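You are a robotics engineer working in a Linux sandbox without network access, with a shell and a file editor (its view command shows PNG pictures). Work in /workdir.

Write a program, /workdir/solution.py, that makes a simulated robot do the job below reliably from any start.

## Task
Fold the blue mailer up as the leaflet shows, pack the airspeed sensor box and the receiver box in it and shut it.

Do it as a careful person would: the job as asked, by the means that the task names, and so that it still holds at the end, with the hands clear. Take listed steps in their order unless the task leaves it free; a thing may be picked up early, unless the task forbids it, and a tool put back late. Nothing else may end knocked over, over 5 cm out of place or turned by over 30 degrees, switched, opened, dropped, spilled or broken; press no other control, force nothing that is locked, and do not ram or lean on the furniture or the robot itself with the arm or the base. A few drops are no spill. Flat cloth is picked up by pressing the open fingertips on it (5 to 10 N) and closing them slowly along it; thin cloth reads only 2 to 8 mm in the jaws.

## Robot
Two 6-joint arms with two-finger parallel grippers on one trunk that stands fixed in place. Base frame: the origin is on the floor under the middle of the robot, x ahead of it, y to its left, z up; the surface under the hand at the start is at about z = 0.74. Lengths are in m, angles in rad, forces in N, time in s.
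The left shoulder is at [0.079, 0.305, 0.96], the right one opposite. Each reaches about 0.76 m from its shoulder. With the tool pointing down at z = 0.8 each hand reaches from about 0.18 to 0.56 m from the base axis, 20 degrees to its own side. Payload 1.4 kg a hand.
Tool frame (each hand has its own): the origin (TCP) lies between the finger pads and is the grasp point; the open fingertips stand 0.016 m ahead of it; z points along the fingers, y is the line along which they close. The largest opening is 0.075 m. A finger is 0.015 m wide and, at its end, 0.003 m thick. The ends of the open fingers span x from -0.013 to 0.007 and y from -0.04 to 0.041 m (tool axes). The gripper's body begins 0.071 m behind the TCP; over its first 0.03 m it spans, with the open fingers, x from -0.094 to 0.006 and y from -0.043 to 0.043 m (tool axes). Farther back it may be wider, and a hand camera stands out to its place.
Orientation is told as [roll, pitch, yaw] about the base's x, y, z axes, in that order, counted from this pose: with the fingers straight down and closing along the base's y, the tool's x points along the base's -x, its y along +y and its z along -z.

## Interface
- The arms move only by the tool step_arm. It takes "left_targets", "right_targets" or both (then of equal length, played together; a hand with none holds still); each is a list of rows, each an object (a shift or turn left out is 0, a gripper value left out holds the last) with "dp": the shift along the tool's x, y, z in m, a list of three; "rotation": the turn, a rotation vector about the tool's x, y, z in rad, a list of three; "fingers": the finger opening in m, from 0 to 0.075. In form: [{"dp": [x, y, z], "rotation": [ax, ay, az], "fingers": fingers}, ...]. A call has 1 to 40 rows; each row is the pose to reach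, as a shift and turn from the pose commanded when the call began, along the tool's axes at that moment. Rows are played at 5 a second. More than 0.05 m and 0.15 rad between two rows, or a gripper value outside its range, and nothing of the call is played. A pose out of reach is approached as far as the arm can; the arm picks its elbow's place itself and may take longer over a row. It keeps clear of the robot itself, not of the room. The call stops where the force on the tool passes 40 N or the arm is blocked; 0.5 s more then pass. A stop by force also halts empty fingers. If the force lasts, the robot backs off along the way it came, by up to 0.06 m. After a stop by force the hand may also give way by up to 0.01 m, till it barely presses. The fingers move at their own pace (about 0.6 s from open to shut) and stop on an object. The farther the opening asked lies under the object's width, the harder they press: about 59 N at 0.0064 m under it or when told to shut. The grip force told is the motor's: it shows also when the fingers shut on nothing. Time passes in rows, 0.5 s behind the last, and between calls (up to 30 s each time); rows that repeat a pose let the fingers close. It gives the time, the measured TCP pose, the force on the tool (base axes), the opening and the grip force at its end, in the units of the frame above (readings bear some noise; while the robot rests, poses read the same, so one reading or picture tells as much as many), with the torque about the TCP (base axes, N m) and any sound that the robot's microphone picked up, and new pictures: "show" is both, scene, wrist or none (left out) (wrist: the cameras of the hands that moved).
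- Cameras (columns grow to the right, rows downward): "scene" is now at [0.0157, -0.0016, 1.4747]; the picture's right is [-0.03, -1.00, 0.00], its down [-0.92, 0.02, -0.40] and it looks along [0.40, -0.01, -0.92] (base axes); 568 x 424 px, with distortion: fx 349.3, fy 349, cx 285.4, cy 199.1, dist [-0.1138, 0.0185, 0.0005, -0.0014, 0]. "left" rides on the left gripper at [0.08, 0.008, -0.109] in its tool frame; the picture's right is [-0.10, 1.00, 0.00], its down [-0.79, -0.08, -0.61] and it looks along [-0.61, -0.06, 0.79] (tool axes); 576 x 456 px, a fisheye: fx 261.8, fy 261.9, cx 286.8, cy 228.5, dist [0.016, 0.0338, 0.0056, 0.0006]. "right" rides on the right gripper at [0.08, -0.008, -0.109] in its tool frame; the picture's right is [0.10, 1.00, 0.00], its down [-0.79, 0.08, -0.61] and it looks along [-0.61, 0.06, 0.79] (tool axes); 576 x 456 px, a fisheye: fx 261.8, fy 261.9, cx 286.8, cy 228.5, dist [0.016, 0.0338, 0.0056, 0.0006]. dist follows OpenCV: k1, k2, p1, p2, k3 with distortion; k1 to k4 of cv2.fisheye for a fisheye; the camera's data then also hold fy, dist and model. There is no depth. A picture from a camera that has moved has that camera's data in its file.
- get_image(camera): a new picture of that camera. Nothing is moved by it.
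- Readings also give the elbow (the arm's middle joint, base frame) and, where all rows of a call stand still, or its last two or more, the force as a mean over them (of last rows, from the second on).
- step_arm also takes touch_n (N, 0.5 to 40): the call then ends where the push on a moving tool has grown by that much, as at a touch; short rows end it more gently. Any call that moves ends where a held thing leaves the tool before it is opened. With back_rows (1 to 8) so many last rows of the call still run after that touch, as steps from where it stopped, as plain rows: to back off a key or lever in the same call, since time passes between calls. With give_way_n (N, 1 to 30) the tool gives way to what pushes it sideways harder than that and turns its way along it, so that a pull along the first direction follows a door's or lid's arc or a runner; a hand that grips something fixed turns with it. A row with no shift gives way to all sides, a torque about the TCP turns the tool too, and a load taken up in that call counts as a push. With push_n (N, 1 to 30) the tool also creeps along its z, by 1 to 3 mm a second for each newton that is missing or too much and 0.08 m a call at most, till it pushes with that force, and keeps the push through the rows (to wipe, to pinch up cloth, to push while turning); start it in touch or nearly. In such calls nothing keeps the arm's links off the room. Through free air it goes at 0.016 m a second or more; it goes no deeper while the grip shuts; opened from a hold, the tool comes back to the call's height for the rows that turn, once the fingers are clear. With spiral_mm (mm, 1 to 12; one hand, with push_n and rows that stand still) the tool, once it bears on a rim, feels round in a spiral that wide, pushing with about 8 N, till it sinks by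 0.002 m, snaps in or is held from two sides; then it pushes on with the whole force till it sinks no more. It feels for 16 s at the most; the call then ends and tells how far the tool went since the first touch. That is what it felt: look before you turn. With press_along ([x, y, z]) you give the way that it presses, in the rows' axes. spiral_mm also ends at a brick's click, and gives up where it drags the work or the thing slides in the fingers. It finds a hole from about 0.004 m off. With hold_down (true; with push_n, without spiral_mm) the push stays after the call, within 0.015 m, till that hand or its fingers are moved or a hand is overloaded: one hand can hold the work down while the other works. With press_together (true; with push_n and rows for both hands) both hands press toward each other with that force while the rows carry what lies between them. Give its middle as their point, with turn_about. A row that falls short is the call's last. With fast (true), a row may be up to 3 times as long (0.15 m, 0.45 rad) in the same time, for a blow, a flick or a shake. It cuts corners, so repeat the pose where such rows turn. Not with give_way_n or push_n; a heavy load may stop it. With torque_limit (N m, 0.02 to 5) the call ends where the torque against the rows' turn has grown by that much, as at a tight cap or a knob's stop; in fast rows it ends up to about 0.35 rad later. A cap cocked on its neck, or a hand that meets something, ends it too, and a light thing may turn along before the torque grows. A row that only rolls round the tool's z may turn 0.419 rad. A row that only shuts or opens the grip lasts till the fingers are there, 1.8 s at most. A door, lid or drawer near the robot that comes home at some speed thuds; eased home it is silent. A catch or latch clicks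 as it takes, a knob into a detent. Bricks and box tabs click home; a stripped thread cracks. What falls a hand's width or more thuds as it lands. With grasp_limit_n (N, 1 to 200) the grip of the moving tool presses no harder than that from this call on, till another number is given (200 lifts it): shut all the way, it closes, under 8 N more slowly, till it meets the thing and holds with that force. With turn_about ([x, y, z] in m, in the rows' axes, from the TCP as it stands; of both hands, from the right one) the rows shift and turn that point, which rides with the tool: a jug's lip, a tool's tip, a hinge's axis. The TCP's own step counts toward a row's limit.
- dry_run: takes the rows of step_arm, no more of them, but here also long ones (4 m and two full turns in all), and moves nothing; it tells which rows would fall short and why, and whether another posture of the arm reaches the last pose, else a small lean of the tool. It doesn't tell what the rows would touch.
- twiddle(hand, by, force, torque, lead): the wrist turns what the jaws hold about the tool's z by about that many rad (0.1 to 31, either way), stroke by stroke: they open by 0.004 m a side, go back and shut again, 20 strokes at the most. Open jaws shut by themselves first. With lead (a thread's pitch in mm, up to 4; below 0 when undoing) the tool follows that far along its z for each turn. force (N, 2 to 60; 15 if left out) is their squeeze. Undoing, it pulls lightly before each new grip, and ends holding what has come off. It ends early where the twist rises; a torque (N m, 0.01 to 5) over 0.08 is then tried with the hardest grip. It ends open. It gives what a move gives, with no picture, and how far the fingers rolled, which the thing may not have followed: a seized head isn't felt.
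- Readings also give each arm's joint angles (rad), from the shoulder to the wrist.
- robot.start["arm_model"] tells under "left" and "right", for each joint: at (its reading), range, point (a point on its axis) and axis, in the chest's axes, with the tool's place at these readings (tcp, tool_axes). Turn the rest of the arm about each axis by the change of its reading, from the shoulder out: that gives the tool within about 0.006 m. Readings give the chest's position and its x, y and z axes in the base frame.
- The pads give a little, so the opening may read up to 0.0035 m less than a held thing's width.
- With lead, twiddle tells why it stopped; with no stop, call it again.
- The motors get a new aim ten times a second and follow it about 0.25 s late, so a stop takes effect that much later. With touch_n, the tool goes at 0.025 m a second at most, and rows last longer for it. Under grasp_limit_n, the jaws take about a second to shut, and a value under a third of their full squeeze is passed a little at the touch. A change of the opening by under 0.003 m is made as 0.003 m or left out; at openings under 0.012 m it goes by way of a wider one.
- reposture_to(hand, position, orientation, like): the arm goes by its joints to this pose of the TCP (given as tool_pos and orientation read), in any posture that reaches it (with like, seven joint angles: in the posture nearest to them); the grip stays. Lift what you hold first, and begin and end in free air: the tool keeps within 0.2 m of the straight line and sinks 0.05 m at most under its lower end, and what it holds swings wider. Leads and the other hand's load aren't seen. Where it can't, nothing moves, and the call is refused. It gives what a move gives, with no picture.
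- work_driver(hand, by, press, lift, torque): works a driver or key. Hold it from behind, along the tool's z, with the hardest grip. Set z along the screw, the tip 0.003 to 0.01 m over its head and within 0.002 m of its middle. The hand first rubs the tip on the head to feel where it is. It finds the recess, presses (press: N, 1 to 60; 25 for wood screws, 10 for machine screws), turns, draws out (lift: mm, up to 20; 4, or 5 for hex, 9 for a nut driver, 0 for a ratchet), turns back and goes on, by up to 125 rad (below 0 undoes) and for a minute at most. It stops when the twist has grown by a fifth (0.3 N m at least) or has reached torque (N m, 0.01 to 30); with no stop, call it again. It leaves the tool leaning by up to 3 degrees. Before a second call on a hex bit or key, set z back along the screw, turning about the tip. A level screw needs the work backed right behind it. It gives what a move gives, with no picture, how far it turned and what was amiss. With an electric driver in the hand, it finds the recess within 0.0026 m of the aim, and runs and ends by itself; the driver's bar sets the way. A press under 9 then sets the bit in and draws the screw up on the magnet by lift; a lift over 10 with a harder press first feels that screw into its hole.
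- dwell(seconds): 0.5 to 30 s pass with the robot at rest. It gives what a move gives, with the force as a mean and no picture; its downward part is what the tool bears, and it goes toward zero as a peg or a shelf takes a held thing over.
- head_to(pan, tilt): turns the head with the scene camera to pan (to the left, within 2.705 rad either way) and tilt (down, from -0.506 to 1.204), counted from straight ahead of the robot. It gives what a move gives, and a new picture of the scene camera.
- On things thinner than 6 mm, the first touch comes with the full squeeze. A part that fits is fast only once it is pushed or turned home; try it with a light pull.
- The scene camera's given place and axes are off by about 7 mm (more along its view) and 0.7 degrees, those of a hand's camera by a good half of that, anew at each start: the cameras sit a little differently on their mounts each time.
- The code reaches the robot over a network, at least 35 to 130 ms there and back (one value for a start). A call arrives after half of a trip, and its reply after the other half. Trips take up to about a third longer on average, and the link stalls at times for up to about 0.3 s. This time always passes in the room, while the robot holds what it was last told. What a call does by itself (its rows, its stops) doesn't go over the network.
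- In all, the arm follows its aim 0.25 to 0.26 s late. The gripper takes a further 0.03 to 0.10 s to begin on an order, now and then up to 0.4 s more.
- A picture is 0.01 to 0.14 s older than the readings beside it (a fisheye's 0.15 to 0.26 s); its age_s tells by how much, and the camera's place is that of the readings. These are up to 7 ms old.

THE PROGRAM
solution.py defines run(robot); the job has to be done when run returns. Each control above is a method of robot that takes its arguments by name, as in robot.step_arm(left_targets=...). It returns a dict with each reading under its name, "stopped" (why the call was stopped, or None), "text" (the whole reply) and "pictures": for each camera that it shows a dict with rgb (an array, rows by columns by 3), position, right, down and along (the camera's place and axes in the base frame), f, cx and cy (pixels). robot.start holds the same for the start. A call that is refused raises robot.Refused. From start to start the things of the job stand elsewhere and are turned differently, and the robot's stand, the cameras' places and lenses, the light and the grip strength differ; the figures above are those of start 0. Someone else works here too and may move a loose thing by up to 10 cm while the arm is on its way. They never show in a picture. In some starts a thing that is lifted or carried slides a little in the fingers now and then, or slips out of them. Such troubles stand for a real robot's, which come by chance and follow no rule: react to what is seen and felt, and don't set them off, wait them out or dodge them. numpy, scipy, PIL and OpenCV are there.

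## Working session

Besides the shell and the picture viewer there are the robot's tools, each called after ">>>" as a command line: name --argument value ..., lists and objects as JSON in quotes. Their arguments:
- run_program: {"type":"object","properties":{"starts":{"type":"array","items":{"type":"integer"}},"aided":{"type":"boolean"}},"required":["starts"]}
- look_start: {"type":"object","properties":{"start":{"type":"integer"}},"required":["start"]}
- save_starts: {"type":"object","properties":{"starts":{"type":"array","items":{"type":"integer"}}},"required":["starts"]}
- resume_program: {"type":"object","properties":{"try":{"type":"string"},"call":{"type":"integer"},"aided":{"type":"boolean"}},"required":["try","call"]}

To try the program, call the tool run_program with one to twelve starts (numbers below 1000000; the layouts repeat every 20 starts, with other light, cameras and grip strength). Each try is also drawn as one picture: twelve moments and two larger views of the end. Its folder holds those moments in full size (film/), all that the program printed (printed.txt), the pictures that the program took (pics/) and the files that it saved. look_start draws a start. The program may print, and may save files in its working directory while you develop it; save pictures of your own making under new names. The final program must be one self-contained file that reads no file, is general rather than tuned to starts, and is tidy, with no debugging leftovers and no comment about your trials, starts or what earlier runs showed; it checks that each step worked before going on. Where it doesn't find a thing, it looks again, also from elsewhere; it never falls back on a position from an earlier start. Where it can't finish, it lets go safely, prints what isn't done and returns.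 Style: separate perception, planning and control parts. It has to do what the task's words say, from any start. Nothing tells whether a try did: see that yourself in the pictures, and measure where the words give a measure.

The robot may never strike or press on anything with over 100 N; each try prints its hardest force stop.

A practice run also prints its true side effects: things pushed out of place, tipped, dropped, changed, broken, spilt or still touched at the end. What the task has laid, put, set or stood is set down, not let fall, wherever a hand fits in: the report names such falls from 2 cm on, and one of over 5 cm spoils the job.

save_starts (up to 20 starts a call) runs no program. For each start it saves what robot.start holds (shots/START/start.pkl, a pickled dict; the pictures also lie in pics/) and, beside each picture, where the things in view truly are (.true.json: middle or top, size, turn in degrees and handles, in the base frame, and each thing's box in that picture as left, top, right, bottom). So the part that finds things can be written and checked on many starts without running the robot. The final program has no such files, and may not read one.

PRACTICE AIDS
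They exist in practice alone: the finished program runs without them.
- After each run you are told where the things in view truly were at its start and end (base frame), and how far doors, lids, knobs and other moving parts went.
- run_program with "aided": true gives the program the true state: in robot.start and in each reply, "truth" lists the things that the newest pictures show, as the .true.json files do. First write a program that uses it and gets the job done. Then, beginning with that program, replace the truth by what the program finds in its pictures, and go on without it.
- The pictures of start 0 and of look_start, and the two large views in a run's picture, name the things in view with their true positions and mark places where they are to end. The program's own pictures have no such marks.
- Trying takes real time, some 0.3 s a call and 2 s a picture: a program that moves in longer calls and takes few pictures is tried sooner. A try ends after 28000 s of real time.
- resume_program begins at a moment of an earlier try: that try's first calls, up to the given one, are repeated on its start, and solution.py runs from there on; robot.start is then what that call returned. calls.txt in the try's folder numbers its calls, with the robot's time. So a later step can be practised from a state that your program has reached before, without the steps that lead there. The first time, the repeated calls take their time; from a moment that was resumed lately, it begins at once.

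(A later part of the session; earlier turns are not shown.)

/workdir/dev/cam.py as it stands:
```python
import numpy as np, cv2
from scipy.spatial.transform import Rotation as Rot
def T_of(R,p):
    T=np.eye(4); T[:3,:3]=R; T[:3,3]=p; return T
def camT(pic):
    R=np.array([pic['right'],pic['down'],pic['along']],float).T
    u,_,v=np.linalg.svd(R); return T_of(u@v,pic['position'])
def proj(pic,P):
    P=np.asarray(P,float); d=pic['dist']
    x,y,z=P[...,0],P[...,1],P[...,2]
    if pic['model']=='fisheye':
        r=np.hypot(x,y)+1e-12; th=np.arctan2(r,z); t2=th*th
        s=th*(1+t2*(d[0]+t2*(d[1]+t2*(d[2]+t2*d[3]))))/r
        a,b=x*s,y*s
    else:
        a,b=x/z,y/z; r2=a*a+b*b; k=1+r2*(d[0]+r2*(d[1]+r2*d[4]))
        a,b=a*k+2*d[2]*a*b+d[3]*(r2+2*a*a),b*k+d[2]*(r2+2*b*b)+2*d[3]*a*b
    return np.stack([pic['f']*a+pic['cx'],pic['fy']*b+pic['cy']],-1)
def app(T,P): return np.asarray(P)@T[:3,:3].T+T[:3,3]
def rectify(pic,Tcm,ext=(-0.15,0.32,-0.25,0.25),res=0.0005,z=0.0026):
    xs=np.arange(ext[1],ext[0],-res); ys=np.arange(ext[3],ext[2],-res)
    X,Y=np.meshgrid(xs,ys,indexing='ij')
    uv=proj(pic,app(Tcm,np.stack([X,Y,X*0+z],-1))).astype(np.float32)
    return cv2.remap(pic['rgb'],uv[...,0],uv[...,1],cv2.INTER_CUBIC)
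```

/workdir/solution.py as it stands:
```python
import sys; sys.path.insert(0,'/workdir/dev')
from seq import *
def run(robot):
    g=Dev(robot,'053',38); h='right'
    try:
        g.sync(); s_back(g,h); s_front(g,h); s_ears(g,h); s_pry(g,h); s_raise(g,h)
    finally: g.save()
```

```bash
cd /workdir; cat dev/lib.py dev/geo.py
```

```text
import numpy as np, cv2, pickle, time
from scipy.spatial.transform import Rotation as Rot
from cam import *
np.set_printoptions(precision=4,suppress=True,linewidth=200)
R0=np.diag([-1.,1,-1])
HANDS=('left','right')
def rpy(o): return Rot.from_euler('xyz',o).as_matrix()@R0
def expm(v): return cv2.Rodrigues(np.asarray(v,float))[0]
def logm(R): return Rot.from_matrix(R).as_rotvec()
def Rx(a): return expm([np.radians(a),0,0])
def Ry(a): return expm([0,np.radians(a),0])
def Rz(a): return expm([0,0,np.radians(a)])
inv=np.linalg.inv
J6=[0,1,3,4,5,6]
class Kin:
    def __init__(s,start,h):
        m=start['arm_model'][h]
        C=T_of(np.array(start['chest axes']).T,start['chest position'])
        s.at=np.array(m['at'])[J6]; s.pt=app(C,np.array(m['point'])[J6]); ax=np.array(m['axis'])[J6]@C[:3,:3].T
        s.ax=ax/np.linalg.norm(ax,axis=1)[:,None]
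        s.lo,s.hi=np.array(m['range'])[J6].T
        u,_,v=np.linalg.svd(np.array(m['tool_axes']).T)
        s.T0=C@T_of(u@v,m['tcp'])
    def chain(s,q):
        R=np.eye(3); t=np.zeros(3); P=[]; A=[]
        for i in range(6):
            P.append(R@s.pt[i]+t); A.append(R@s.ax[i])
            Ri=expm(s.ax[i]*(q[i]-s.at[i]))
            t=t+R@(s.pt[i]-Ri@s.pt[i]); R=R@Ri
        return T_of(R,t)@s.T0,np.array(P),np.array(A)
    def fk(s,q): return s.chain(q)[0]
    def jac(s,q):
        T,P,A=s.chain(q); return T,np.vstack([np.cross(A,T[:3,3]-P).T,A.T])
    def ik(s,T,q,n=40):
        q=np.array(q,float)
        for _ in range(n):
            F,J=s.jac(q); e=np.r_[T[:3,3]-F[:3,3],logm(T[:3,:3]@F[:3,:3].T)]
            if np.abs(e).max()<1e-5: break
            d=np.linalg.solve(J.T@J+1e-5*np.eye(6),J.T@e); q+=d*min(1,0.4/np.abs(d).max())
        return q,np.abs(e).max()
    def margin(s,q): return np.minimum(q-s.lo,s.hi-q).min()
def read(r,h): return T_of(rpy(r[h+'_orientation']),r[h+'_tool_pos'])
def joints(r,h): return np.array(r[h+'_joint angles'])[J6]
def lerp(A,B,t): return T_of(A[:3,:3]@expm(logm(A[:3,:3].T@B[:3,:3])*t),A[:3,3]+(B[:3,3]-A[:3,3])*t)
def line(A,B,ds=0.03,da=0.12):
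    n=int(max(np.linalg.norm(B[:3,3]-A[:3,3])/ds,np.linalg.norm(logm(A[:3,:3].T@B[:3,:3]))/da))+1
    return [lerp(A,B,k/n) for k in range(1,n+1)]
class Rig:
    def __init__(s,robot):
        s.robot=robot; s.r=robot.start; s.log=[]
        s.kin={h:Kin(s.r,h) for h in HANDS}
        s.cmd={h:read(s.r,h) for h in HANDS}
    def play(s,paths,fingers={},hold=1,show='none',tag='',**kw):
        n=max(len(p) for p in paths.values())+hold
        paths={h:list(p)+[p[-1]]*(n-len(p)) for h,p in paths.items()}
        for a in range(0,n,40):
            args={}
            for h,p in paths.items():
                C=inv(s.cmd[h]); rows=[]
                for i,T in enumerate(p[a:a+40]):
                    D=C@T; row=dict(dp=D[:3,3].tolist(),rotation=logm(D[:3,:3]).tolist())
                    if h in fingers:
                        f=fingers[h]; row['fingers']=float(f if np.isscalar(f) else f[min(a+i,len(f)-1)])
                    rows.append(row)
                args[h+'_targets']=rows; s.cmd[h]=p[a:a+40][-1]
            s.r=r=s.robot.step_arm(**args,show=show if a+40>=n else 'none',**kw)
            s.log.append(dict(r,cmd=dict(s.cmd),tag=tag))
            odd=[l for l in r['text'].split('\n') if 'reach' in l or 'sound' in l or 'stop' in l.lower() or 'heard' in l]
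            if odd or r['stopped']:
                print('!!',len(s.log),tag,[o[:90] for o in odd])
                if r['stopped'] and 'held thing' in r['stopped']:
                    import re
                    i=a+int(re.search(r'row (\d+)',r['stopped']).group(1))-1; P={}
                    for h in HANDS:
                        p=paths.get(h,[s.cmd[h]]*n); s.cmd[h]=read(r,h); P[h]=p[min(i,len(p)-1):]
                    m=max(len(line(s.cmd[h],P[h][0],0.03,0.12)) for h in P)
                    P={h:[lerp(s.cmd[h],p[0],k/m) for k in range(1,m)]+p for h,p in P.items()}
                    Fs={h:(f if np.isscalar(f) else [f[min(i,len(f)-1)]]*(m-1)+list(f[min(i,len(f)-1):])) for h,f in fingers.items()}
                    return s.play(P,Fs,hold=0,show=show,**kw)
                if r['stopped'] or any('reach' in l for l in odd):
                    raise RuntimeError('stopped')
        return r
    def go(s,h,T,f=None,ds=0.03,da=0.12,**kw):
        return s.play({h:line(s.cmd[h],T,ds,da)},{} if f is None else {h:f},**kw)
    def gojoint(s,h,T,f=None,**kw):
        k=s.kin[h]; q0,_=k.ik(s.cmd[h],joints(s.r,h)); q1,e=k.ik(T,q0)
        if e>1e-3 or k.margin(q1)<0.03: print('unreach',h,q1); return None
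        n=int(np.abs(q1-q0).max()/0.1)+1
        while True:
            P=[k.fk(q0+(q1-q0)*i/n) for i in range(n+1)]
            if all(np.linalg.norm(b[:3,3]-a[:3,3])<0.045 and np.linalg.norm(logm(a[:3,:3].T@b[:3,:3]))<0.14 for a,b in zip(P,P[1:])): break
            n+=1
        return s.play({h:P[1:]},{} if f is None else {h:f},**kw)
    def pic(s,c):
        r=s.robot.get_image(camera=c); r={**s.r,**r}; s.log.append(dict(r,cmd=dict(s.cmd),tag='pic')); return r
    def save(s): pickle.dump((s.robot.start,s.log),open('log.pkl','wb'))
def truth(r,name):
    for t in r.get('truth',[]):
        if t['name']==name: return t
def mailer_T(r):
    t=truth(r,'blue mailer'); return T_of(Rz(t['yaw']+90),[*t['centre'][:2],0.74])
def angles(r):
    return ' '.join(''.join(w[0] for w in t['name'].split()[2:]).upper()+'=%.0f'%t['now'] for t in sorted(r.get('truth',[]),key=lambda t:t['name']) if 'now' in t and 'mailer' in t['name'] and abs(t['now'])>=0.5)
class CRig(Rig):
    """Works in true mailer coordinates with given calibration."""
    def __init__(s,robot,dq,cm,M):
        super().__init__(robot); s.dq={h:np.radians(dq[h]) for h in HANDS}; s.M=M; s.cm=cm
        s.goal={h:s.true(h) for h in HANDS}; s.q={h:joints(s.r,h)+s.dq[h] for h in HANDS}
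    def true(s,h,r=None):
        r=r or s.r; k=s.kin[h]; q,_=k.ik(read(r,h),joints(r,h),3); return inv(s.M)@k.fk(q+s.dq[h])
    def tip(s,h): return app(s.true(h),[0,0,0.016])
    def run(s,paths,fingers={},**kw):
        out={}
        for h,P in paths.items():
            k=s.kin[h]; out[h]=[]
            for T in P:
                q,e=k.ik(s.M@T,s.q[h]); s.q[h]=q
                if e>1e-3 or k.margin(q-s.dq[h])<0.01: raise RuntimeError(f'unreachable {h} {q} {T[:3,3]}')
                out[h].append(k.fk(q-s.dq[h]))
            s.goal[h]=P[-1]
        return s.play(out,fingers,**kw)
    def via(s,h,Ts,f=None,ds=0.03,da=0.12,**kw):
        P=[];A=s.goal[h]
        for T in Ts: P+=line(A,T,ds,da); A=T
        return s.run({h:P},{} if f is None else {h:f},**kw)
def tool(tip,R,at=(0,0,0.016)): return T_of(R,np.array(tip)-R@np.array(at))
DQ9=dict(left=[-1.07,1.11,-0.48,1.7,0.88,-1.41],right=[1.66,-0.39,1.49,-3.17,0.75,-1.73])
CM9=dict(left=[-3.29,1.2,4.28,0.15,-0.08,0.17],right=[-1.28,2.85,2.76,-0.39,-0.25,-0.17])
M9=T_of(Rz(22),[0.315,-0.036,0.74])@T_of(Rz(0.88),[0.0023,0.0026,0])
KP=np.array([80,80,80,12,12,10.])
class W:
    """Waypoint: point `at` of the tool at `p`, attitude R, exerting force F there, opening f."""
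    def __init__(s,p,R,F=(0,0,0),at=(0,0,0.012),f=None):
        s.p=np.array(p,float); s.R=R; s.F=np.array(F,float); s.at=np.array(at,float); s.f=f
    @property
    def T(s): return tool(s.p,s.R,s.at)
    def mix(a,b,t):
        pa=app(a.T,b.at)
        return W(pa+(b.p-pa)*t,a.R@expm(logm(a.R.T@b.R)*t),a.F+(b.F-a.F)*t,b.at,b.f if a.f is None or b.f is None else a.f+(b.f-a.f)*t)
class FRig(CRig):
    def __init__(s,*a):
        super().__init__(*a); s.w={h:W(s.goal[h][:3,3],s.goal[h][:3,:3],at=(0,0,0),f=min(max(s.r[h+'_gripper_width'],0),0.075)) for h in HANDS}
    def expand(s,h,ws,ds,da,df=3):
        P=[];a=s.w[h]
        for b in ws:
            if b.f is None: b.f=a.f
            n=int(max(np.linalg.norm(b.p-app(a.T,b.at))/ds,np.linalg.norm(b.T[:3,3]-a.T[:3,3])/0.035,np.linalg.norm(logm(a.R.T@b.R))/da,np.linalg.norm(b.F-a.F)/df))+1
            P+=[a.mix(b,k/n) for k in range(1,n+1)]; a=b
        return P
    def do(s,ds=0.03,da=0.11,df=3,**kw):
        out={};fs={}
        for h in HANDS:
            if h not in kw: continue
            P=s.expand(h,kw.pop(h),ds,da,df); k=s.kin[h]; out[h]=[]; fs[h]=[w.f for w in P]; q=s.q[h]
            for w in P:
                q,e=k.ik(s.M@w.T,q); T,J=k.jac(q); F=s.M[:3,:3]@w.F
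                qc=q-s.dq[h]+J.T@np.r_[F,np.cross(T[:3,:3]@w.at,F)]/KP
                if e>1e-3 or k.margin(qc)<0.01: raise RuntimeError(f'unreachable {h} {q} {w.p}')
                out[h].append(k.fk(qc))
            s.w[h]=P[-1]; s.q[h]=q
        return s.play(out,fs,**kw)
    def rep(s,t,h='right',r=None):
        r=r or s.r; m=truth(r,'blue mailer')
        print(t,(app(s.true(h),s.w[h].at)*1e3).round(0),r[h+'_ft_force'],angles(r),(('tilt',m['tilt']) if m['tilt'] else '') if m else '')
def cs(a): return np.cos(np.radians(a)),np.sin(np.radians(a))
from lib import *
from scipy.spatial import ConvexHull
MM=1e-3
def rect(x0,x1,y0,y1): return [(x0,y0),(x1,y0),(x1,y1),(x0,y1)]
def sym(p): return p+[(x,-y) for x,y in p[::-1]]
PAN={}   # name: parent, hinge point, axis, outline
PAN['base']=(None,None,None,rect(-56.4,56.4,-93.2,93.2))
PAN['F']=('base',(-56.4,0),(0,1),sym([(-109.5,0),(-112.4,7),(-119.5,10),(-119.5,90),(-56.4,90)]))
PAN['B']=('base',(56.4,0),(0,-1),rect(56.4,119.3,-90,90))
PAN['L']=('B',(119.3,0),(0,-1),rect(119.3,229.2,-82,82))
PAN['T']=('L',(229.2,0),(0,-1),sym([(229.2,77.6),(268,77.6),(278,75),(285.3,67.6),(288,57.6)]))
for c,s in (('l',1),('r',-1)):
    m=lambda p:[(x,s*y) for x,y in p]
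    ear=[(59.6,90),(117.2,90),(115.6,119),(101.2,141.6),(60,141.6)]
    PAN[c+'BE']=('B',(0,s*90),(s,0),m(ear)); PAN[c+'FE']=('F',(0,s*90),(s,0),m([(-x,y) for x,y in ear]))
    PAN[c+'O']=('base',(0,s*93.2),(s,0),m(rect(-57.2,57.2,93.2,156.3)))
    PAN[c+'P']=(c+'O',(0,s*156.3),(s,0),m(rect(-53.4,53.4,156.3,163)))
    PAN[c+'I']=(c+'P',(0,s*163),(s,0),m([(-53.4,163),(53.4,163),(50.6,223.6),(-50.6,223.6)]))
    PAN[c+'W']=('L',(0,s*82),(s,0),m([(120.4,82),(126.8,100),(135,111.5),(144,120),(156,129),(168.8,136),(204,136),(223,84),(223,82)]))
def frames(a):
    T={}
    for n,(par,p,ax,_) in PAN.items():
        if par is None: T[n]=np.eye(4); continue
        p=np.array([*p,1.3])*MM; R=expm(np.radians(a.get(n,0))*np.array([*ax,0.])); T[n]=T[par]@T_of(R,p-R@p)
    return T
def polys(a):
    T=frames(a); return {n:app(T[n],np.c_[np.array(v[3]),np.full(len(v[3]),1.3)]*MM) for n,v in PAN.items()}
def _grid(o):
    o=np.array(o,np.float32); lo,hi=o.min(0),o.max(0)
    P=[(x,y) for x in np.arange(lo[0],hi[0],4) for y in np.arange(lo[1],hi[1],4) if cv2.pointPolygonTest(o,(float(x),float(y)),False)>0]
    for a,b in zip(o,np.roll(o,-1,0)): P+=list(a+(b-a)*np.linspace(0,1,int(np.linalg.norm(b-a)/2)+2)[:,None])
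    return np.c_[np.array(P),np.full(len(P),1.3)]*MM
GRID={n:_grid(v[3]) for n,v in PAN.items()}
def boxp(x0,x1,y0,y1,z0,z1): return np.array([(x,y,z) for x in(x0,x1) for y in(y0,y1) for z in(z0,z1)],float)
def parts(w):
    w=w*500; o={}
    for s,c in ((1,'+'),(-1,'-')):
        sec=lambda z,x0,x1,t:[(x,s*(w+y),z) for x in(x0,x1) for y in(0,t)]
        o['tip'+c]=np.array(sec(12,-8,3,2.3)+sec(0,-18,4,4))
        o['fin'+c]=np.array(sec(0,-18,4,4)+sec(-12,-29,4,6)+sec(-42,-55,6,17))
        o['root'+c]=np.array(sec(-42,-55,6,17)+sec(-58,-99,7,23)+sec(-72,-99,8,max(43-w,8) if w>16 else 27))
    o['body']=boxp(-94,6,-43,43,-101,-71)
    t=np.arange(8)*np.pi/4; o['motor']=np.array([(-44+33*np.cos(a),33*np.sin(a),z) for a in t for z in(-101,-270)])
    Rc=Ry(-37.7); o['cam']=boxp(-21,21,-21,21,-25,0)@Rc.T+[80,0,-109]
    o['stalk']=np.vstack([boxp(-15,-10,-6,6,-150,-140),boxp(85,90,-6,6,-145,-135)])
    return {k:v*MM for k,v in o.items()}
def clear(T,w,a,lim=0.008,skip=('tip',)):
    Fr=frames(a); out=[]; Ti=inv(T)
    for k,V in parts(w).items():
        if k.startswith(skip): continue
        E=ConvexHull(V).equations
        z=app(T,V)[:,2].min()
        if z<lim and not k.startswith('fin'): out.append((k,'table',z))
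        for n in PAN:
            d=(app(Ti@Fr[n],GRID[n])@E[:,:3].T+E[:,3]).max(1).min()-0.0013
            if d<lim: out.append((k,n,d))
    return ' '.join(f'{k}/{n}:{d*1e3:.0f}' for k,n,d in sorted(out,key=lambda o:o[2])[:5])
def handgap(T1,w1,T2,w2):
    best=(9,)
    for k,V in parts(w1).items():
        P=app(inv(T2)@T1,np.vstack([V]+[(V*t+np.roll(V,s,0)*(1-t)) for s in range(1,len(V)) for t in (.25,.5)]))
        for k2,V2 in parts(w2).items():
            E=ConvexHull(V2).equations; d=(P@E[:,:3].T+E[:,3]).max(1).min(); best=min(best,(round(d*1e3),k,k2)) if len(best)>1 else (round(d*1e3),k,k2)
    return best
def chest(T,w):
    d=9
    for k,V in parts(w).items():
        P=app(T,np.vstack([V]+[(V*t+np.roll(V,s,0)*(1-t)) for s in range(1,len(V)) for t in (.25,.5)]))
        d=min(d,np.hypot(np.maximum(P[:,0]-0.17,0),np.maximum(np.abs(P[:,2]-0.868)-0.028,0)).min())
    return round(d*1e3)
def draw(a,hands,name='tmp/a.png',views=((0,89.9),(0,0),(90,0),(35,30)),S=1000,size=400):
    faces=[(P,(200,110,50)) for P in polys(a).values()]
    for T,w in hands:
        for V in parts(w).values():
            H=ConvexHull(V); faces+=[(app(T,V[f]),(110,110,110)) for f in H.simplices]
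    ims=[]
    for az,el in views:
        c,s=cs(az); ce,se=cs(el); f=np.array([c*ce,s*ce,-se]); r=np.array([s,-c,0]); u=np.cross(r,f); im=np.full((size,size,3),255,np.uint8); Z=np.full((size,size),9.)
        yy,xx=np.mgrid[:size,:size]
        for P,col in faces:
            Q=P-[0,0,0.08]; uv=np.c_[size/2+S*Q@r,size/2-S*Q@u]; d=Q@f; m=np.zeros((size,size),np.uint8); cv2.fillPoly(m,[uv.round().astype(np.int32)],1); m=m>0
            co=np.linalg.lstsq(np.c_[uv,np.ones(len(uv))],d,rcond=None)[0]; D=np.clip(co[0]*xx[m]+co[1]*yy[m]+co[2],d.min(),d.max()); n=np.linalg.svd(P-P.mean(0))[2][2]
            ok=D<Z[m]; iy,ix=yy[m][ok],xx[m][ok]; Z[iy,ix]=D[ok]; im[iy,ix]=np.array(col)*(0.55+0.6*abs(n@[0.3,0.5,0.8]))
        ims.append(im)
    cv2.imwrite(name,np.hstack(ims))
def att(yaw=0,roll=0,pitch=0,h='right'):
    """Right-hand attitude; mirrored for the left. roll>0 leans the hand outward, pitch>0 camera down."""
    s=1 if h=='right' else -1
    return Rz(s*yaw)@Rx(s*roll)@Ry(-pitch)@R0
_st=pickle.load(open('/workdir/shots/9/start.pkl','rb')); KIN={h:Kin(_st,h) for h in HANDS}
def reach(h,T,x0=0.39,y0=0):
    k=KIN[h]; Tb=T_of(np.eye(3),[x0,y0,0.74])@T; s=1 if h=='right' else -1
    q,e=k.ik(Tb,[s*0.5,0.6,1.8,0.6,1.57,0],80)
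    m=np.minimum(q-k.lo,k.hi-q); return ('FAIL' if e>1e-3 else f'm{m.min():.2f}(j{m.argmin()+1})')+f' ch{chest(Tb,0)}'
```

```bash
cd /workdir; cat dev/h.py dev/ops.py dev/seq.py; cat runs/041_start9/solution.py
```

```text
from geo import *
import glob, os
G9=M9@inv(T_of(Rz(21.9),[0.3153,-0.0361,0.74]))
ST9=pickle.load(open('/workdir/shots/9/start.pkl','rb'))
ABBR={'front wall':'F','back wall':'B','lid':'L','tuck flap':'T'}
for w_,c_ in (('left','l'),('right','r')):
    for k_,v_ in (('outer wall','O'),('wall top','P'),('inner wall','I'),('back ear','BE'),('front ear','FE'),('lid wing','W')): ABBR[w_+' '+k_]=c_+v_
def tang(r):
    T={ABBR.get(t['name'][12:],t['name']):t for t in r.get('truth',[]) if 'now' in t and 'mailer' in t['name']}; a={k:t['now'] for k,t in T.items()}; M=tpose(r)
    if M is not None:
        for n,s,kids in (('B',1,('L','lBE','rBE')),('F',-1,('lFE','rFE'))):
            v=[app(inv(M),T[k]['pivot']) for k in kids if k in T]
            if n not in a and v: a[n]=float(np.degrees(np.arctan2(v[0][2]-0.0013,s*v[0][0]-0.0564)).round())
    return a
PIV={'F':(-56.4,0),'B':(56.4,0),'lO':(0,93.2),'rO':(0,-93.2)}
def tpose(r):
    t=truth(r,'blue mailer')
    if not t: return None
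    A=[(0,0)];B=[t['centre'][:2]]
    for u in r['truth']:
        n=ABBR.get(u['name'][12:])
        if n in PIV and 'pivot' in u: A.append(PIV[n]); B.append(u['pivot'][:2])
    A=np.array(A)*MM;B=np.array(B); yaw=(t['yaw']+90+90)%180-90
    if len(A)>2:
        a=A-A.mean(0); b=B-B.mean(0); yaw=np.clip(np.degrees(np.arctan2((a[:,0]*b[:,1]-a[:,1]*b[:,0]).sum(),(a*b).sum())),yaw-.5,yaw+.5)
    R=Rz(yaw); return T_of(R,[*(B.mean(0)-R[:2,:2]@A.mean(0)),0.74])
class Dev(FRig):
    def __init__(s,robot,run=None,call=0):
        st=robot.start; robot.start=ST9; super().__init__(robot,DQ9,CM9,M9); robot.start=st; s.r=st; s.states={}; s.n0=call
        if run:
            s.states={k:v for k,v in pickle.load(open(glob.glob(f'/workdir/runs/{run}*')[0]+'/states.pkl','rb')).items() if k<=call}
            s.cmd,s.w,s.q,s.M,r=s.states[call]; s.cmd=dict(s.cmd); s.w=dict(s.w); s.q=dict(s.q)
            if st['time']==0: s.r=r; robot.resume(r,s.cmd)
    def note(s):
        s.states[s.n0+len(s.log)]=(dict(s.cmd),dict(s.w),dict(s.q),s.M.copy(),{k:v for k,v in s.r.items() if k!='pictures'})
    def save(s):
        super().save(); pickle.dump(s.states,open('states.pkl','wb'))
    def do(s,**kw):
        r=super().do(**kw); s.note(); return r
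    def wait(s,t):
        s.r=s.robot.dwell(seconds=t); s.log.append(dict(s.r,tag='dwell',cmd=dict(s.cmd))); s.note()
    def setM(s,M):
        D=inv(M)@s.M; s.M=M
        s.w={h:W(app(D,w.p),D[:3,:3]@w.R,D[:3,:3]@w.F,w.at,w.f) for h,w in s.w.items()}; s.note()
    def sync(s):
        M=tpose(s.r)
        if M is not None: s.setM(G9@M)
    def rep(s,t,h='right',only=None):
        r=s.r; M=tpose(r); m=truth(r,'blue mailer'); d=''
        if M is not None:
            D=inv(s.M)@G9@M; d=f'box {D[0,3]*1e3:.0f},{D[1,3]*1e3:.0f},{np.degrees(logm(D[:3,:3])[2]):.1f}'+(f" tilt{m['tilt']}" if m['tilt'] else '')
        print(f"{s.n0+len(s.log)} {t} err",((app(s.true(h),s.w[h].at)-s.w[h].p)*1e3).round(1),' '.join(f'{k}={v:.{int(abs(v)<10)}f}' for k,v in sorted(tang(r).items()) if abs(v)>=0.25 and (not only or k in only)),d)
TIP=(0,0,0.012)
def P(h,x,y,z,yaw=0,roll=0,pitch=0,F=(0,0,0),f=None,at=TIP):
    """Waypoint in mm, y counted outward on that hand's side."""
    s=-1 if h=='right' else 1
    return W([x*MM,s*y*MM,z*MM],att(yaw,roll,pitch,h),(F[0],s*F[1],F[2]),(at[0],s*at[1],at[2]),f)
def chk(h,w,a,x0=0.39,y0=0): return reach(h,w.T,x0,y0)+' '+clear(w.T,w.f or 0,a)
from h import *
LOW=(0,0.0375,0.012)   # tip of the outer finger when open
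OT={'left':'right','right':'left'}
def up(g,h,dz=0.06,f=None):
    w=g.w[h]; g.do(**{h:[W(w.p,w.R,at=w.at),W(w.p+[0,0,dz],w.R,at=w.at,f=f)]},ds=0.02)
def park(g,h,show='none'):
    w=P(h,-30,230,170,0,25,10,f=0.075); g.do(**{h:[w]},show=show)
def drag(g,x0,y0,yaw=0,pt=(95,75),N=6,tries=5,gain=1.55):
    goal=g.want=G9@T_of(Rz(yaw),[x0,y0,0.74])
    for k in range(tries):
        D=inv(g.M)@goal; ang=np.degrees(logm(D[:3,:3])[2])
        if np.linalg.norm(D[:2,3])<0.012 and abs(ang)<3: break
        ws={}; n=max(int(abs(ang)/10)+1,int(np.linalg.norm(D[:2,3])/0.025)+1)
        for h in HANDS:
            p=P(h,*pt,2.6).p; ps=[app(lerp(np.eye(4),D,gain*i/n),p) for i in range(n+1)]
            def A(p): return g.M[:3,:3].T@att(0,12,np.interp(app(g.M,p)[0],[0.3,0.6],[0,25]),h)
            d=ps[-1]-p; d*=0.8*N/(np.linalg.norm(d)+0.001); F=np.array([0,0,-N])
            ws[h]=[[W(p+[0,0,0.05],A(p),f=0)],[W(p+[0,0,0.006],A(p)),W(p,A(p),F),W(p,A(p),F)],[W(q,A(q),F+d) for q in ps+ps[-1:]]+[W(ps[-1],A(ps[-1]),F*0.5),W(ps[-1]+[0,0,0.01],A(ps[-1])),W(ps[-1]+[0,0,0.05],A(ps[-1]))]]
        for i,ds in enumerate((0.03,0.015,0.03)): g.do(**{h:ws[h][i] for h in HANDS},ds=ds,hold=[0,1,0][i])
        g.sync(); print('drag',(inv(G9)@g.M)[:2,3].round(3),np.degrees(logm((inv(G9)@g.M)[:3,:3])[2]).round(1))
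def hold(g,h,x,y,a,F=14):
    g.do(**{h:[P(h,x,y,60,*a,f=0)]}); g.do(**{h:[P(h,x,y,9,*a),P(h,x,y,2.6,*a),P(h,x,y,2.6,*a,F=(0,0,-F))]},ds=0.015,hold=2)
def pry(g,h,Q,e,L,top,F=2.2,show='none'):
    """Q(d,z,Fin,Fup): waypoint d mm outward; lifts the edge at d=e, L from its hinge, by friction."""
    g.do(**{h:[Q(e+8,12,0,0),Q(e+6,0,0,-3),Q(e+3,0,2,-2),Q(e,0,3.5,-2),Q(e,0,F,-2)]},ds=0.006); g.rep('touch',h)
    ws=[]
    for a in np.linspace(0,top,int(top*L/57/10)+2)[1:]:
        c,s=cs(a); ws.append(Q(e-L+L*c,L*s,F*c,1.0))
    g.do(**{h:ws},ds=0.03,show=show); g.rep('lift',h)
    g.do(**{h:[Q(e-L+L*c+3,L*s,0,0),Q(e+14,L*s,0,0)]}); g.rep('off',h)
def barc(th,y,r,p,F=1.5,rad=45):
    c,s=cs(th); return P('right',56.4+rad*c+5*s,y,rad*s-3*c+1,0,r,p,F=(-F*s,0,F*c))
def pry(g,h,Q,L,top,F=8,show='none',rep=True):
    """Q(d,z,Fin,Fup): waypoint d mm outward of the edge."""
    g.do(**{h:[Q(12,30,0,0)]},hold=0); g.do(**{h:[Q(12,12,0,0),Q(9,4,0,0)]},hold=0)
    g.do(**{h:[Q(8,0,0,-2),Q(8,0,0,-2.5),Q(0,0,4,-2.5),Q(0,0,5,-2.5),Q(0,0,F,-4),Q(0,0,F,-4)]},hold=0)
    u=(Q(1,0,0,0).p-Q(0,0,0,0).p)*1e3; e=(app(g.true(h),g.w[h].at)-g.w[h].p)*1e3; d0=e@u; z0=e[2]
    ws=[]
    for a in np.linspace(0,top,int(top*L/57/8)+2)[1:]:
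        c,s=cs(a); ws.append(Q(d0+L*c-L,z0+L*s,F*c,2-0.6*F*s))
    g.do(**{h:ws},ds=0.03,hold=0,show=show)
    if rep: g.rep(f'lift {d0:.1f} {z0:.1f}',h)
    d,z=d0+L*c-L,z0+L*s
    g.do(**{h:[Q(d+4,z,0,0),Q(16,z,0,0),Q(16,z+25,0,0)]},hold=0)
    if rep: g.rep('off',h)
def on(h,a,n,x,y,z,yaw,roll,pitch=0,F=(0,0,0),f=None,at=TIP):
    """Waypoint given in the flat coordinates of panel n (side panels without l/r), with the folds at angles a."""
    c=h[0]; a={(k if k in PAN else c+k):v for k,v in a.items()}; T=frames(a)[n if n in PAN else c+n]; w=P(h,x,y,z,yaw,roll,pitch,F,f,at)
    return W(app(T,w.p),T[:3,:3]@w.R,T[:3,:3]@w.F,w.at,f)
def crease(th,L):
    t=np.radians(th); return 0.085*L/113*min(t,0.19+0.445*(t-0.19))
def wingw(h,th,om,psi=18,e=-3,push=1.0,lid=0):
    w=on(h,{'B':th,'L':lid,'W':om},'W',188,112+e,1.3,psi,90,f=0); p=on(h,{'B':th},'B',119.3,100,1.3,0,0,F=(0,0,push*crease(th,180)/0.063))
    return W(p.p,w.R,p.F,app(inv(w.T),p.p),0)
def shift(g,h,x0,y0,yaw=0):
    g.want=G9@T_of(Rz(yaw),[x0,y0,0.74]); D=inv(g.M)@g.want; w=g.w[h]
    g.do(**{h:[W(w.p,w.R,(0,0,-2),at=w.at),W(app(D,w.p)+[0.016,0,-0.002],D[:3,:3]@w.R,(1,0,0),at=w.at)]},ds=0.015,da=0.05,hold=2); g.sync()
def frontw(h,th,r,strut,roll,pitch,f,y=60,e=0,push=1.0,up=0):
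    p=on(h,{'F':th},'F',-56.4-r,y,0,0,0,F=(strut,-strut/4,push*crease(th,180)/(r*MM)))
    return W(p.p+[e*MM,0,0],att(90,roll,pitch,h),p.F+[0,0,up],(0.004*min(pitch/10,1),(f/2)*(1 if h=='right' else -1),0.012),f)
def touch(g,h,Q,F=8):
    g.do(**{h:[Q(12,30,0,0)]},hold=0); g.do(**{h:[Q(12,12,0,0),Q(9,4,0,0)]},hold=0)
    g.do(**{h:[Q(8,0,0,-2),Q(8,0,0,-2.5),Q(0,0,4,-2.5),Q(0,0,5,-2.5),Q(0,0,F,-4),Q(0,0,F,-4)]},hold=0)
    u=(Q(1,0,0,0).p-Q(0,0,0,0).p)*1e3; e=(app(g.true(h),g.w[h].at)-g.w[h].p)*1e3; return e@u,e[2]
def pry2(g,h,Q,L,top,F=12,step=8,upf=1.5,down=4):
    g.do(**{h:[Q(12,30,0,0)]},hold=0); g.do(**{h:[Q(12,12,0,0),Q(9,4,0,0)]},hold=0)
    g.do(**{h:[Q(8,0,0,-2),Q(8,0,0,-3),Q(0,0,4,-3),Q(0,0,6,-down),Q(0,0,F,-down),Q(0,0,F,-down)]},hold=0)
    u=(Q(1,0,0,0).p-Q(0,0,0,0).p)*1e3; e=(app(g.true(h),g.w[h].at)-g.w[h].p)*1e3; d0=e@u; z0=e[2]
    ws=[]
    for a in np.linspace(0,top,int(top*L/57/step)+2)[1:]:
        c,s=cs(a); ws.append(Q(d0+L*c-L,z0+L*s,F*c,upf-0.6*F*s))
    g.do(**{h:ws},ds=0.03,hold=0,df=20)
    g.rep(f'F{F} step{step} lift {d0:.1f} {z0:.1f}',h,only=('F','rW','lW','rI','lI','rO','lO','rP','lP'))
    d,z=d0+L*c-L,z0+L*s
    g.do(**{h:[Q(d+4,z,0,0),Q(16,z,0,0),Q(16,z+25,0,0)]},hold=0)
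def moved(T,w): return W(app(T,w.p),T[:3,:3]@w.R,T[:3,:3]@w.F,w.at,w.f)
def tiltw(h,phi,th,om): return moved(inv(frames({'F':phi})['F']),wingw(h,th,om,push=0))
def edgew(h,th,y=55,roll=-8,pitch=32,gap=0,push=1.0,strut=1.0):
    """Shut fingers against the front wall's edge, 13 mm above their end."""
    p=on(h,{'F':th},'F',-119.5,y,0,0,0,F=(strut*push,0,push*crease(th,180)/0.063))
    return W(p.p-[(4+gap)*MM,0,0],att(90,roll,pitch,h),p.F,(0,0,-0.002),0)
def facew(h,th,y=42,r=50,roll=-22,pitch=42,push=1.0):
    p=on(h,{'F':th},'F',-56.4-r,y,-2,0,0,F=(0,0,push*crease(th,180)/(r*MM)))
    return W(p.p,att(90,roll,pitch,h),p.F,(0.003,0,0.012),0)
def edgew(h,th,y=55,roll=-10,pitch=32,e=(0,0,0),push=1.0,strut=1.0,up=1.5):
    """Shut fingers against the front wall's edge, 15 mm above their end."""
    p=on(h,{'F':th},'F',-119.5,y,0,0,0,F=(strut*push,0,push*crease(th,180)/0.063))
    return W(p.p+np.array(e)*MM-[4.5*MM,0,0],att(90,roll,pitch,h),p.F+[0,0,up],(0,0,-0.005),0)
def err(g,h): return (app(g.true(h),g.w[h].at)-g.w[h].p)*1e3
def edgew(h,th,deep,y=40,roll=-22,pitch=30,gap=0,push=1.0):
    """Shut fingers against the front wall's edge, their end `deep` mm under it."""
    p=on(h,{'F':th},'F',-119.5,y,0,0,0,F=(0,0,push*crease(th,180)/0.063))
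    return W(p.p-[(gap+1)*MM,0,deep*MM],att(90,roll,pitch,h),p.F+[push,0,0],(0.003,0,0.012),0)
def earw(h,a,ear,e,yaw,roll=63,pitch=5,r=43,zz=14,gap=0,push=1.0):
    sg=1 if ear=='BE' else -1
    p=on(h,{**a,ear:e},ear,sg*(56.4+zz),90+r,-gap,0,0,F=(0,0,push*crease(max(e,0),57)/(r*MM)))
    return W(p.p,att(yaw,roll,pitch,h),p.F,(-0.0025+sg*np.interp(e,[50,120],[0.0055,-0.0055]),0,0.012),0)
def earpath(h,a,ear):
    """The finger sinks as it goes, which draws the wall upright."""
    wall=ear[0]; A=lambda e:{**a,wall:np.interp(e,[0,90],[a[wall],90])}
    yaws=(12,12,5,-5,-15,-24,-28) if ear=='BE' else (-15,-15,-15,-12,-10,-8,-5)
    return [earw(h,A(e),ear,e,y,r,zz=z,gap=0 if e else 12,push=e>0) for e,y,r,z in zip((0,15,40,65,90,112,130),yaws,(62,62,62,62,62,62,62),(32,32,30,28,25,22,19))]
def flapw(h,O,PI,roll,pitch,f=0,s=38,push=1.0,I=None):
    """Inner finger's tip on the back of the inner wall, s mm from its hinge."""
    p=on(h,{'O':O,'P':PI,'I':PI if I is None else I},'I',0,163+s,-1,0,0,F=(0,0,push*crease(PI,107)/0.042))
    return W(p.p,att(0,roll,pitch,h),p.F,(0.002,(f/2+0.001)*(1 if h=='right' else -1),0.012),f)
from ops import *
K=('B','F','L','rBE','rFE','rO','rP','rI','lBE','lFE','lO','lP','lI')
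def down(w,F): return W(w.p,w.R,(0,0,-F),w.at,w.f)
def s_tilt(g,h):
    o=OT[h]
    g.do(**{h:[wingw(h,75,15,push=0)]}); up(g,o,0.07)
    g.do(**{o:[P(o,0,60,80,90,-8,25)]})
    shift(g,h,0.41,0.0); g.rep('moved',h)
    hold(g,o,-84,45,(90,-14,25),F=14); g.sync()
    g.do(**{h:[tiltw(h,*a) for a in ((0,75,15),(15,65,14),(30,55,12),(45,45,11),(60,35,10),(78,22,8))]})
    g.do(**{h:[tiltw(h,*a) for a in ((60,35,10),(45,45,11),(34,52,12))]})
    up(g,o,0.07)
    g.do(**{h:[tiltw(h,*a) for a in ((17,64,14),(0,75,15))]}); g.rep('0',h); g.sync()
def s_back(g,h):
    o=OT[h]
    g.do(**{o:[P(o,-60,170,100,90,0,15),P(o,0,200,70,0,15,0)]})
    hold(g,o,0,185,(0,15,0)); g.sync()
    g.do(**{h:[wingw(h,80,13),wingw(h,100,5),wingw(h,120,-3),wingw(h,130,-5),down(wingw(h,143,-5),10)]}); g.rep('140',h)
    g.wait(30); g.rep('held',h)
    g.do(**{h:[wingw(h,122,-5,push=0.5),wingw(h,104,-5,push=0.2),wingw(h,94,-3,push=0)]})
    w=g.w[h]; g.do(**{h:[W(w.p,w.R,at=w.at,f=0.05)]},hold=3)
    g.do(**{h:[W(w.p-0.045*w.R[:,2],w.R,at=w.at)]})
    g.do(**{h:[P(h,20,200,130,0,40,0),P(h,-20,180,120,60,0,15),P(h,-110,100,100,90,-10,15,f=0)]}); g.rep('rest',h); g.sync()
def s_front(g,h):
    o=OT[h]
    up(g,o,0.08); g.do(**{o:[P(o,-10,190,90,90,-10,35),P(o,10,58,90,90,-10,35)]}); hold(g,o,18,55,(90,-10,35),F=22); g.sync()
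    th=tang(g.r).get('F',35)
    a=edgew(h,th,18,gap=12,push=0); b=W(a.p+[0,0,0.04],a.R,at=a.at,f=0)
    g.do(**{h:[b,a]})
    g.do(**{h:[edgew(h,*a) for a in ((th,18),(45,16),(57,14),(68,13))]+[facew(h,82,r=51,pitch=36),facew(h,95),facew(h,110),facew(h,125),facew(h,143,push=3)]}); g.rep('140',h)
    g.wait(30); g.rep('hold',h)
    g.do(**{h:[facew(h,120,push=0.4),facew(h,95,push=0.2),facew(h,70,push=0)]}); up(g,h); g.rep('rest',h); g.sync()
def s_ears(g,h):
    a={'F':84,'B':84}
    g.do(**{h:[P(h,-60,120,120,70,0,25),P(h,0,200,90,20,45,10),P(h,70,175,40,12,62,5)]})
    for ear in ('BE','FE'):
        ws=earpath(h,a,ear); w=ws[0]; s=1 if h=='left' else -1
        g.do(**{h:[W(w.p+[0,s*0.035,0.005],w.R,at=w.at),w]})
        g.do(**{h:ws[1:]}); g.rep('130',h,only=K); g.wait(10)
        yaw=-25 if ear=='BE' else -8; A={'F':90,'B':90}
        g.do(**{h:[earw(h,A,ear,118,yaw,56,zz=10),earw(h,A,ear,100,yaw,54,zz=6,push=0.5),P(h,0,125,14,yaw,54,5),P(h,0,170,40,yaw,58,5)]}); g.rep('off',h,only=K)
def s_pry(g,h):
    g.do(**{h:[P(h,0,230,60,0,20,5,f=0.05)]}); g.sync()
    Q=lambda d,z,a,b:P(h,0,223.6+d,z,0,5,0,F=(0,-a,b),at=(0,0.025,0.012),f=0.05)
    pry2(g,h,Q,60,40,F=9)
def s_raise(g,h):
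    S=lambda y,z,F=0:P(h,0,y,z,0,52,15,F=(0,0,F),f=0,at=(0.003,0.002,0.012))
    g.do(**{h:[S(250,45),S(246,8)]}); g.do(**{h:[S(240,1,-1),S(214,1,-1),S(203,12),flapw(h,20,10,52,15)]},ds=0.012); g.rep('20',h,only=K)
    for A in ((40,16,58,22,0),(56,24,62,25,0.02),(72,33,58,25,0.06),(82,45,46,25,0.066)):
        g.do(**{h:[flapw(h,*A)]}); g.rep(str(A[:2]),h,only=K)
import sys; sys.path.insert(0,'/workdir/dev')
from ops import *
def run(robot):
    g=Dev(robot); h='right'
    try:
        g.do(left=[P('left',60,200,170,0,12,10,f=0)],right=[P(h,120,200,170,0,12,10,f=0)])
        drag(g,0.27,0.0,-6)
        g.do(right=[P(h,150,150,80,0,5,0,f=0.075)])
        hold(g,'left',170,50,(90,-12,25),F=18)
        Q=lambda d,z,a,b:P(h,186,136+d,z,0,5,0,F=(0,-a,b),at=LOW,f=0.075)
        pry(g,h,Q,54,38)
        up(g,'left'); hold(g,'left',0,50,(90,-8,33)); g.rep('held'); g.sync()
        w=0.024; lo=(0,w/2,0.012); psi=18; e=-3
        R=lambda om,y,z,tau,**k:on(h,{'W':om},'W',188,y+e,z,psi,90-tau,**k)
        def S(y,z,F=0): a=R(42,0,0,0,at=lo,f=w); a.p=P(h,188,y+e,z).p; a.F=np.array([0,0,F]); return a
        g.do(right=[S(150,50),S(148,8)],show='wrist'); g.rep('pre')
        g.do(right=[S(144,2,-1),S(124,2,-1)],ds=0.01); g.rep('in')
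        g.do(right=[R(32,124,-1,6,at=lo),R(32,112,-1,2,at=lo)],ds=0.008,show='wrist'); g.rep('up')
        g.do(right=[R(32,112,7,0,f=0.014),R(32,112,1.3,0,f=0)],ds=0.004,hold=4,show='wrist'); g.rep('grip'); print(g.r['right_gripper_width'],g.r['right_finger_force'])
        G=lambda th,om:on(h,{'B':th,'W':om},'W',188,112+e,1.3,psi,90,f=0)
        for a,b in (((10,28),(22,25)),((34,22),(45,20)),((60,17),(75,15))):
            g.do(right=[G(*a),G(*b)],show='scene'); g.rep(str(b))
    finally: g.save()
```

View /workdir/start0/pics/000_scene.png

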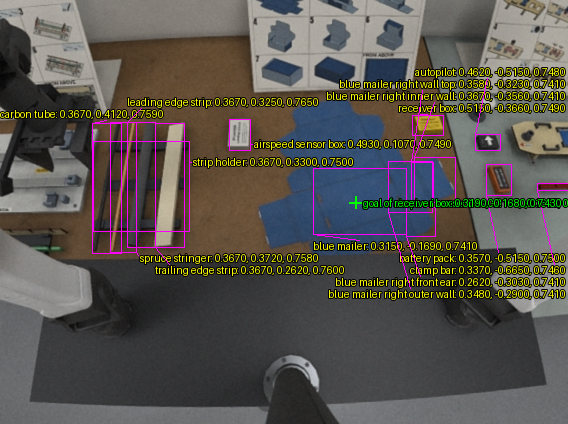

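```bash
cd /workdir; ls runs | tail -5; ls runs/058_start9 runs/058_start9/film; cat runs/058_start9/printed.txt; cat dev/mock.py dev/mos.py dev/opt.py; cat start0/pics/000_scene.true.json 2>/dev/null | head -c 100; ls shots/9 shots/9/pics
```

```text
054_start9
055_start9
056_start9
057_start9
058_start9
runs/058_start9:
calls.txt
film
film.png
log.pkl
printed.txt
solution.py
states.pkl

runs/058_start9/film:
00_59s.png
01_65s.png
02_77s.png
03_83s.png
04_95s.png
05_126s.png
06_146s.png
07_156s.png
08_199s.png
09_209s.png
10_238s.png
11_249s.png
42 140 err [-7.8 -1.3 -1.7] B=135 F=38 lBE=-4.2 lFE=0.4 lI=1.6 lO=-3.6 lP=1.0 rBE=-4.7 rO=1.0 rW=-4.5 box -2,0,0.0 tilt1
43 held err [-9.9 -0.9 -4.7] B=142 F=36 lBE=-14 lFE=0.4 lI=0.6 lO=-1.6 lP=0.6 rBE=-14 rO=1.0 rW=-4.3 box -1,0,0.0
47 rest err [-2.8 -0.9 -1.2] B=85 F=34 lBE=-0.9 lFE=0.4 rO=0.3 rW=2.0 box -1,0,0.0
53 140 err [-12.9  -4.1  -7.2] B=83 F=138 L=1.1 lBE=-0.9 lFE=-5.4 rBE=-1.0 rFE=-5.4 box 3,-1,1.7
54 hold err [-11.9  -4.5  -7.5] B=83 F=139 L=1.1 lBE=-0.9 lFE=-7.6 rBE=-1.0 rFE=-7.6 box 3,-1,2.2
56 rest err [-1.7 -1.7 -0.7] B=83 F=82 L=1.1 lBE=-0.9 lFE=-1.0 rFE=-1.0 rW=2.0 box 3,-1,2.2
59 130 err [ 0.6 -1.   1.6] B=77 F=82 lBE=-0.9 lFE=-1.0 rBE=131 rFE=-1.0 box -0,0,-0.0
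61 off err [-0.6  0.9 -2.8] B=76 F=82 lBE=-0.9 lFE=-1.0 rBE=78 rFE=-1.0 box -0,0,-0.0
63 130 err [-2.2 -0.5  1.4] B=76 F=78 lBE=-0.9 lFE=-1.0 rBE=82 rFE=128 box -0,0,-0.0
65 off err [-1.1  0.7 -4.6] B=76 F=78 lBE=-0.9 lFE=-1.0 rBE=78 rFE=76 box -0,0,-0.0
70 F9 step8 lift -5.4 0.2 err [-0.5 -4.2 -3.1] F=78 rI=17 rP=17 box 0,0,-0.1
73 20 err [ 4.5 -7.3 -4.3] B=76 F=78 lBE=-0.9 lFE=-1.0 rBE=78 rFE=76 rI=12 rO=15 rP=14 box 1,1,0.2
74 (40, 16) err [ 3.6 -4.3 -5.1] B=76 F=78 lBE=-0.9 lFE=-1.0 rBE=78 rFE=76 rI=9.3 rO=41 rP=11 box 1,1,0.2
75 (56, 24) err [ 2.9 -2.9  0.9] B=76 F=76 lBE=-0.9 lFE=-1.0 rBE=82 rFE=82 rI=9.1 rO=66 rP=10 box 1,1,0.2
76 (72, 33) err [ 0.9 -2.7 -1.3] B=76 F=76 lBE=-0.9 lFE=-1.0 rBE=90 rFE=90 rI=7.6 rO=90 rP=8.9 box 1,1,0.2
77 (82, 45) err [ 1.9 -5.6  1.9] B=76 F=76 lBE=-0.9 lFE=-1.0 rBE=108 rFE=108 rI=14 rO=94 rP=46 box 1,1,0.2
# local pre-check of solution.py: python dev/mock.py [run call]
import sys,os,runpy,io,contextlib; sys.path.insert(0,'/workdir/dev')
from h import *
import h as H
class Mock:
    Refused=RuntimeError
    def __init__(s,st):
        s.start=st; s.r=dict(st); s.cmd={h:read(st,h) for h in HANDS}; s.q={h:joints(st,h) for h in HANDS}; s.n=0; s.f={h:st[h+'_gripper_width'] for h in HANDS}
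    def step_arm(s,show=None,**kw):
        s.n+=1; worst=(99,); gap=(99,); path={}
        for h in HANDS:
            C=s.cmd[h]; prev=C; path[h]=[]
            for row in kw.get(h+'_targets',[]):
                T=C@T_of(expm(row['rotation']),row['dp']); D=inv(prev)@T; prev=T; s.f[h]=row.get('fingers',s.f[h])
                assert np.linalg.norm(D[:3,3])<0.05 and np.linalg.norm(logm(D[:3,:3]))<0.15,'row too long'
                s.q[h],e=KIN[h].ik(T,s.q[h]); path[h].append((T,s.f[h]))
            for T,f in path[h][::-3]: worst=min(worst,(chest(T,f),h))
            s.cmd[h]=prev; s.r[h+'_tool_pos']=list(prev[:3,3]); s.r[h+'_orientation']=list(Rot.from_matrix(prev[:3,:3]@R0.T).as_euler('xyz')); s.r[h+'_joint angles']=list(np.insert(s.q[h],2,0))
        n=max(map(len,path.values()))
        for i in range(n-1,-1,-4):
            a,b=[path[h][i] if path[h] else (s.cmd[h],s.f[h]) for h in HANDS]
            if np.linalg.norm(a[0][:3,3]-b[0][:3,3])<0.25: gap=min(gap,handgap(*a,*b))
        if worst[0]<8 or gap[0]<12: print('WARN call',s.n,'chest',worst,'hands',gap,file=sys.stderr)
        s.r=dict(s.r,time=s.r['time']+0.2*n+0.5,text='',stopped=None); return s.r
    def dwell(s,seconds): s.n+=1; s.r=dict(s.r,time=s.r['time']+seconds); return s.r
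    def resume(s,r,cmd): s.r=dict(r); s.cmd=dict(cmd); s.q={h:joints(r,h) for h in HANDS}; s.f={h:r[h+'_gripper_width'] for h in HANDS}
st=dict(ST9,truth=pickle.load(open('/workdir/runs/016_start9/log.pkl','rb'))[0]['truth'])
os.chdir('/workdir/tmp'); m=Mock(st)
import ops
H.Dev.sync=lambda s:s.setM(getattr(s,'want',s.M))
with contextlib.redirect_stdout(io.StringIO()): runpy.run_path('/workdir/solution.py')['run'](m)
print('mock ok',m.n,'calls',round(m.r['time']-st['time']),'s')
import sys,glob,cv2,numpy as np
# usage: mos.py run cam [last n] : mosaic of a run's pictures
d=sorted(glob.glob(f'/workdir/runs/{sys.argv[1]}*'))[-1]; cam=sys.argv[2]; n=int(sys.argv[3]) if len(sys.argv)>3 else 6
fs=sorted(glob.glob(f'{d}/pics/*_{cam}.png'))[-n:]; ims=[]
for f in fs:
    im=cv2.imread(f)
    if cam=='scene': im=cv2.resize(im[70:290,110:400],None,fx=1.7,fy=1.7,interpolation=cv2.INTER_CUBIC)
    im=(255*(im/255.)**0.7).astype(np.uint8); cv2.putText(im,f[-13:-4],(5,15),0,0.5,(0,255,255)); ims.append(im)
c=min(3,len(ims)); ims+=[ims[0]*0]*(-len(ims)%c)
cv2.imwrite('/workdir/tmp/a.png',np.vstack([np.hstack(ims[i:i+c]) for i in range(0,len(ims),c)]))
from h import *
from functools import lru_cache
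from scipy.optimize import minimize
@lru_cache(None)
def hulls(w):
    o=[]
    for k,V in parts(w).items():
        E=np.unique(ConvexHull(V).equations.round(6),axis=0)
        S=np.unique(np.vstack([V]+[(V*t+np.roll(V,s,0)*(1-t)) for s in range(1,len(V)) for t in (.25,.5)]).round(3),axis=0)
        o.append((k,V,E,S[::3]))
    return o
def cloud(a,drop=()):
    Fr=frames(a); return np.vstack([app(Fr[n],GRID[n])[::2] for n in PAN if n not in drop and (n=='base' or app(Fr[n],GRID[n])[:,2].max()>0.004)])
def score(h,w,C,x0,y0,other=None,finw=2.5,detail=False):
    T=w.T; Q=app(inv(T),C); Tb=T_of(np.eye(3),[x0,y0,0.74])@T; v={}
    for k,V,E,S in hulls(w.f or 0):
        if k.startswith('tip'): continue
        fin=k.startswith('fin'); d=(Q@E[:,:3].T+E[:,3]).max(1).min()-0.0013
        v[k]=min(d,app(T,V)[:,2].min())*1e3*(finw if fin else 1)+(6 if fin else 0)
        Pb=app(Tb,S); v['ch'+k]=np.hypot(np.maximum(Pb[:,0]-0.17,0),np.maximum(np.abs(Pb[:,2]-0.868)-0.028,0)).min()*1e3-10
        if other is not None: v['o'+k]=(app(inv(T),other)@E[:,:3].T+E[:,3]).max(1).min()*1e3-10
    k=KIN[h]; s=1 if h=='right' else -1; q,e=k.ik(Tb,[s*0.5,0.6,1.8,0.6,1.57,0],30); m=np.minimum(q-k.lo,k.hi-q)
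    v[f'j{m.argmin()+1}']=m.min()*80-e*1000
    if detail: return ' '.join(f'{k}:{d:.0f}' for k,d in sorted(v.items(),key=lambda t:t[1])[:3])
    return -np.log(np.exp(-np.array(list(v.values()))/3).sum())*3
def handpts(w): return np.vstack([app(w.T,S) for k,V,E,S in hulls(w.f or 0)])
def best(h,p,states,x0=0.39,y0=0,other=None,f=0,at=TIP,seeds=((0,30,0),(45,30,0),(-45,30,0),(90,0,30),(-90,0,-20),(0,10,30)),n=3,drop=()):
    C=np.vstack([cloud(a,drop) for a in states]); O=None if other is None else np.vstack([handpts(o) for o in other]); res=[]
    for s in seeds:
        r=minimize(lambda x:-score(h,P(h,*p,*x,f=f,at=at),C,x0,y0,O),s,method='Nelder-Mead',options=dict(initial_simplex=np.vstack([s,s+15*np.eye(3)]),xatol=2,fatol=0.3,maxfev=90))
        res.append((r.fun,r.x))
    out=[]
    for fv,x in sorted(res,key=lambda t:t[0]):
        if any(np.abs(x-o).max()<15 for o in out): continue
        out.append(x); print('   ',p,x.round(0),score(h,P(h,*p,*x,f=f,at=at),C,x0,y0,O,detail=True))
        if len(out)>=n: break
    return out[0]
shots/9:
pics
start.pkl

shots/9/pics:
000_left.json
000_left.png
000_left.true.json
000_right.json
000_right.png
000_right.true.json
000_scene.json
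000_scene.png
000_scene.true.json
```

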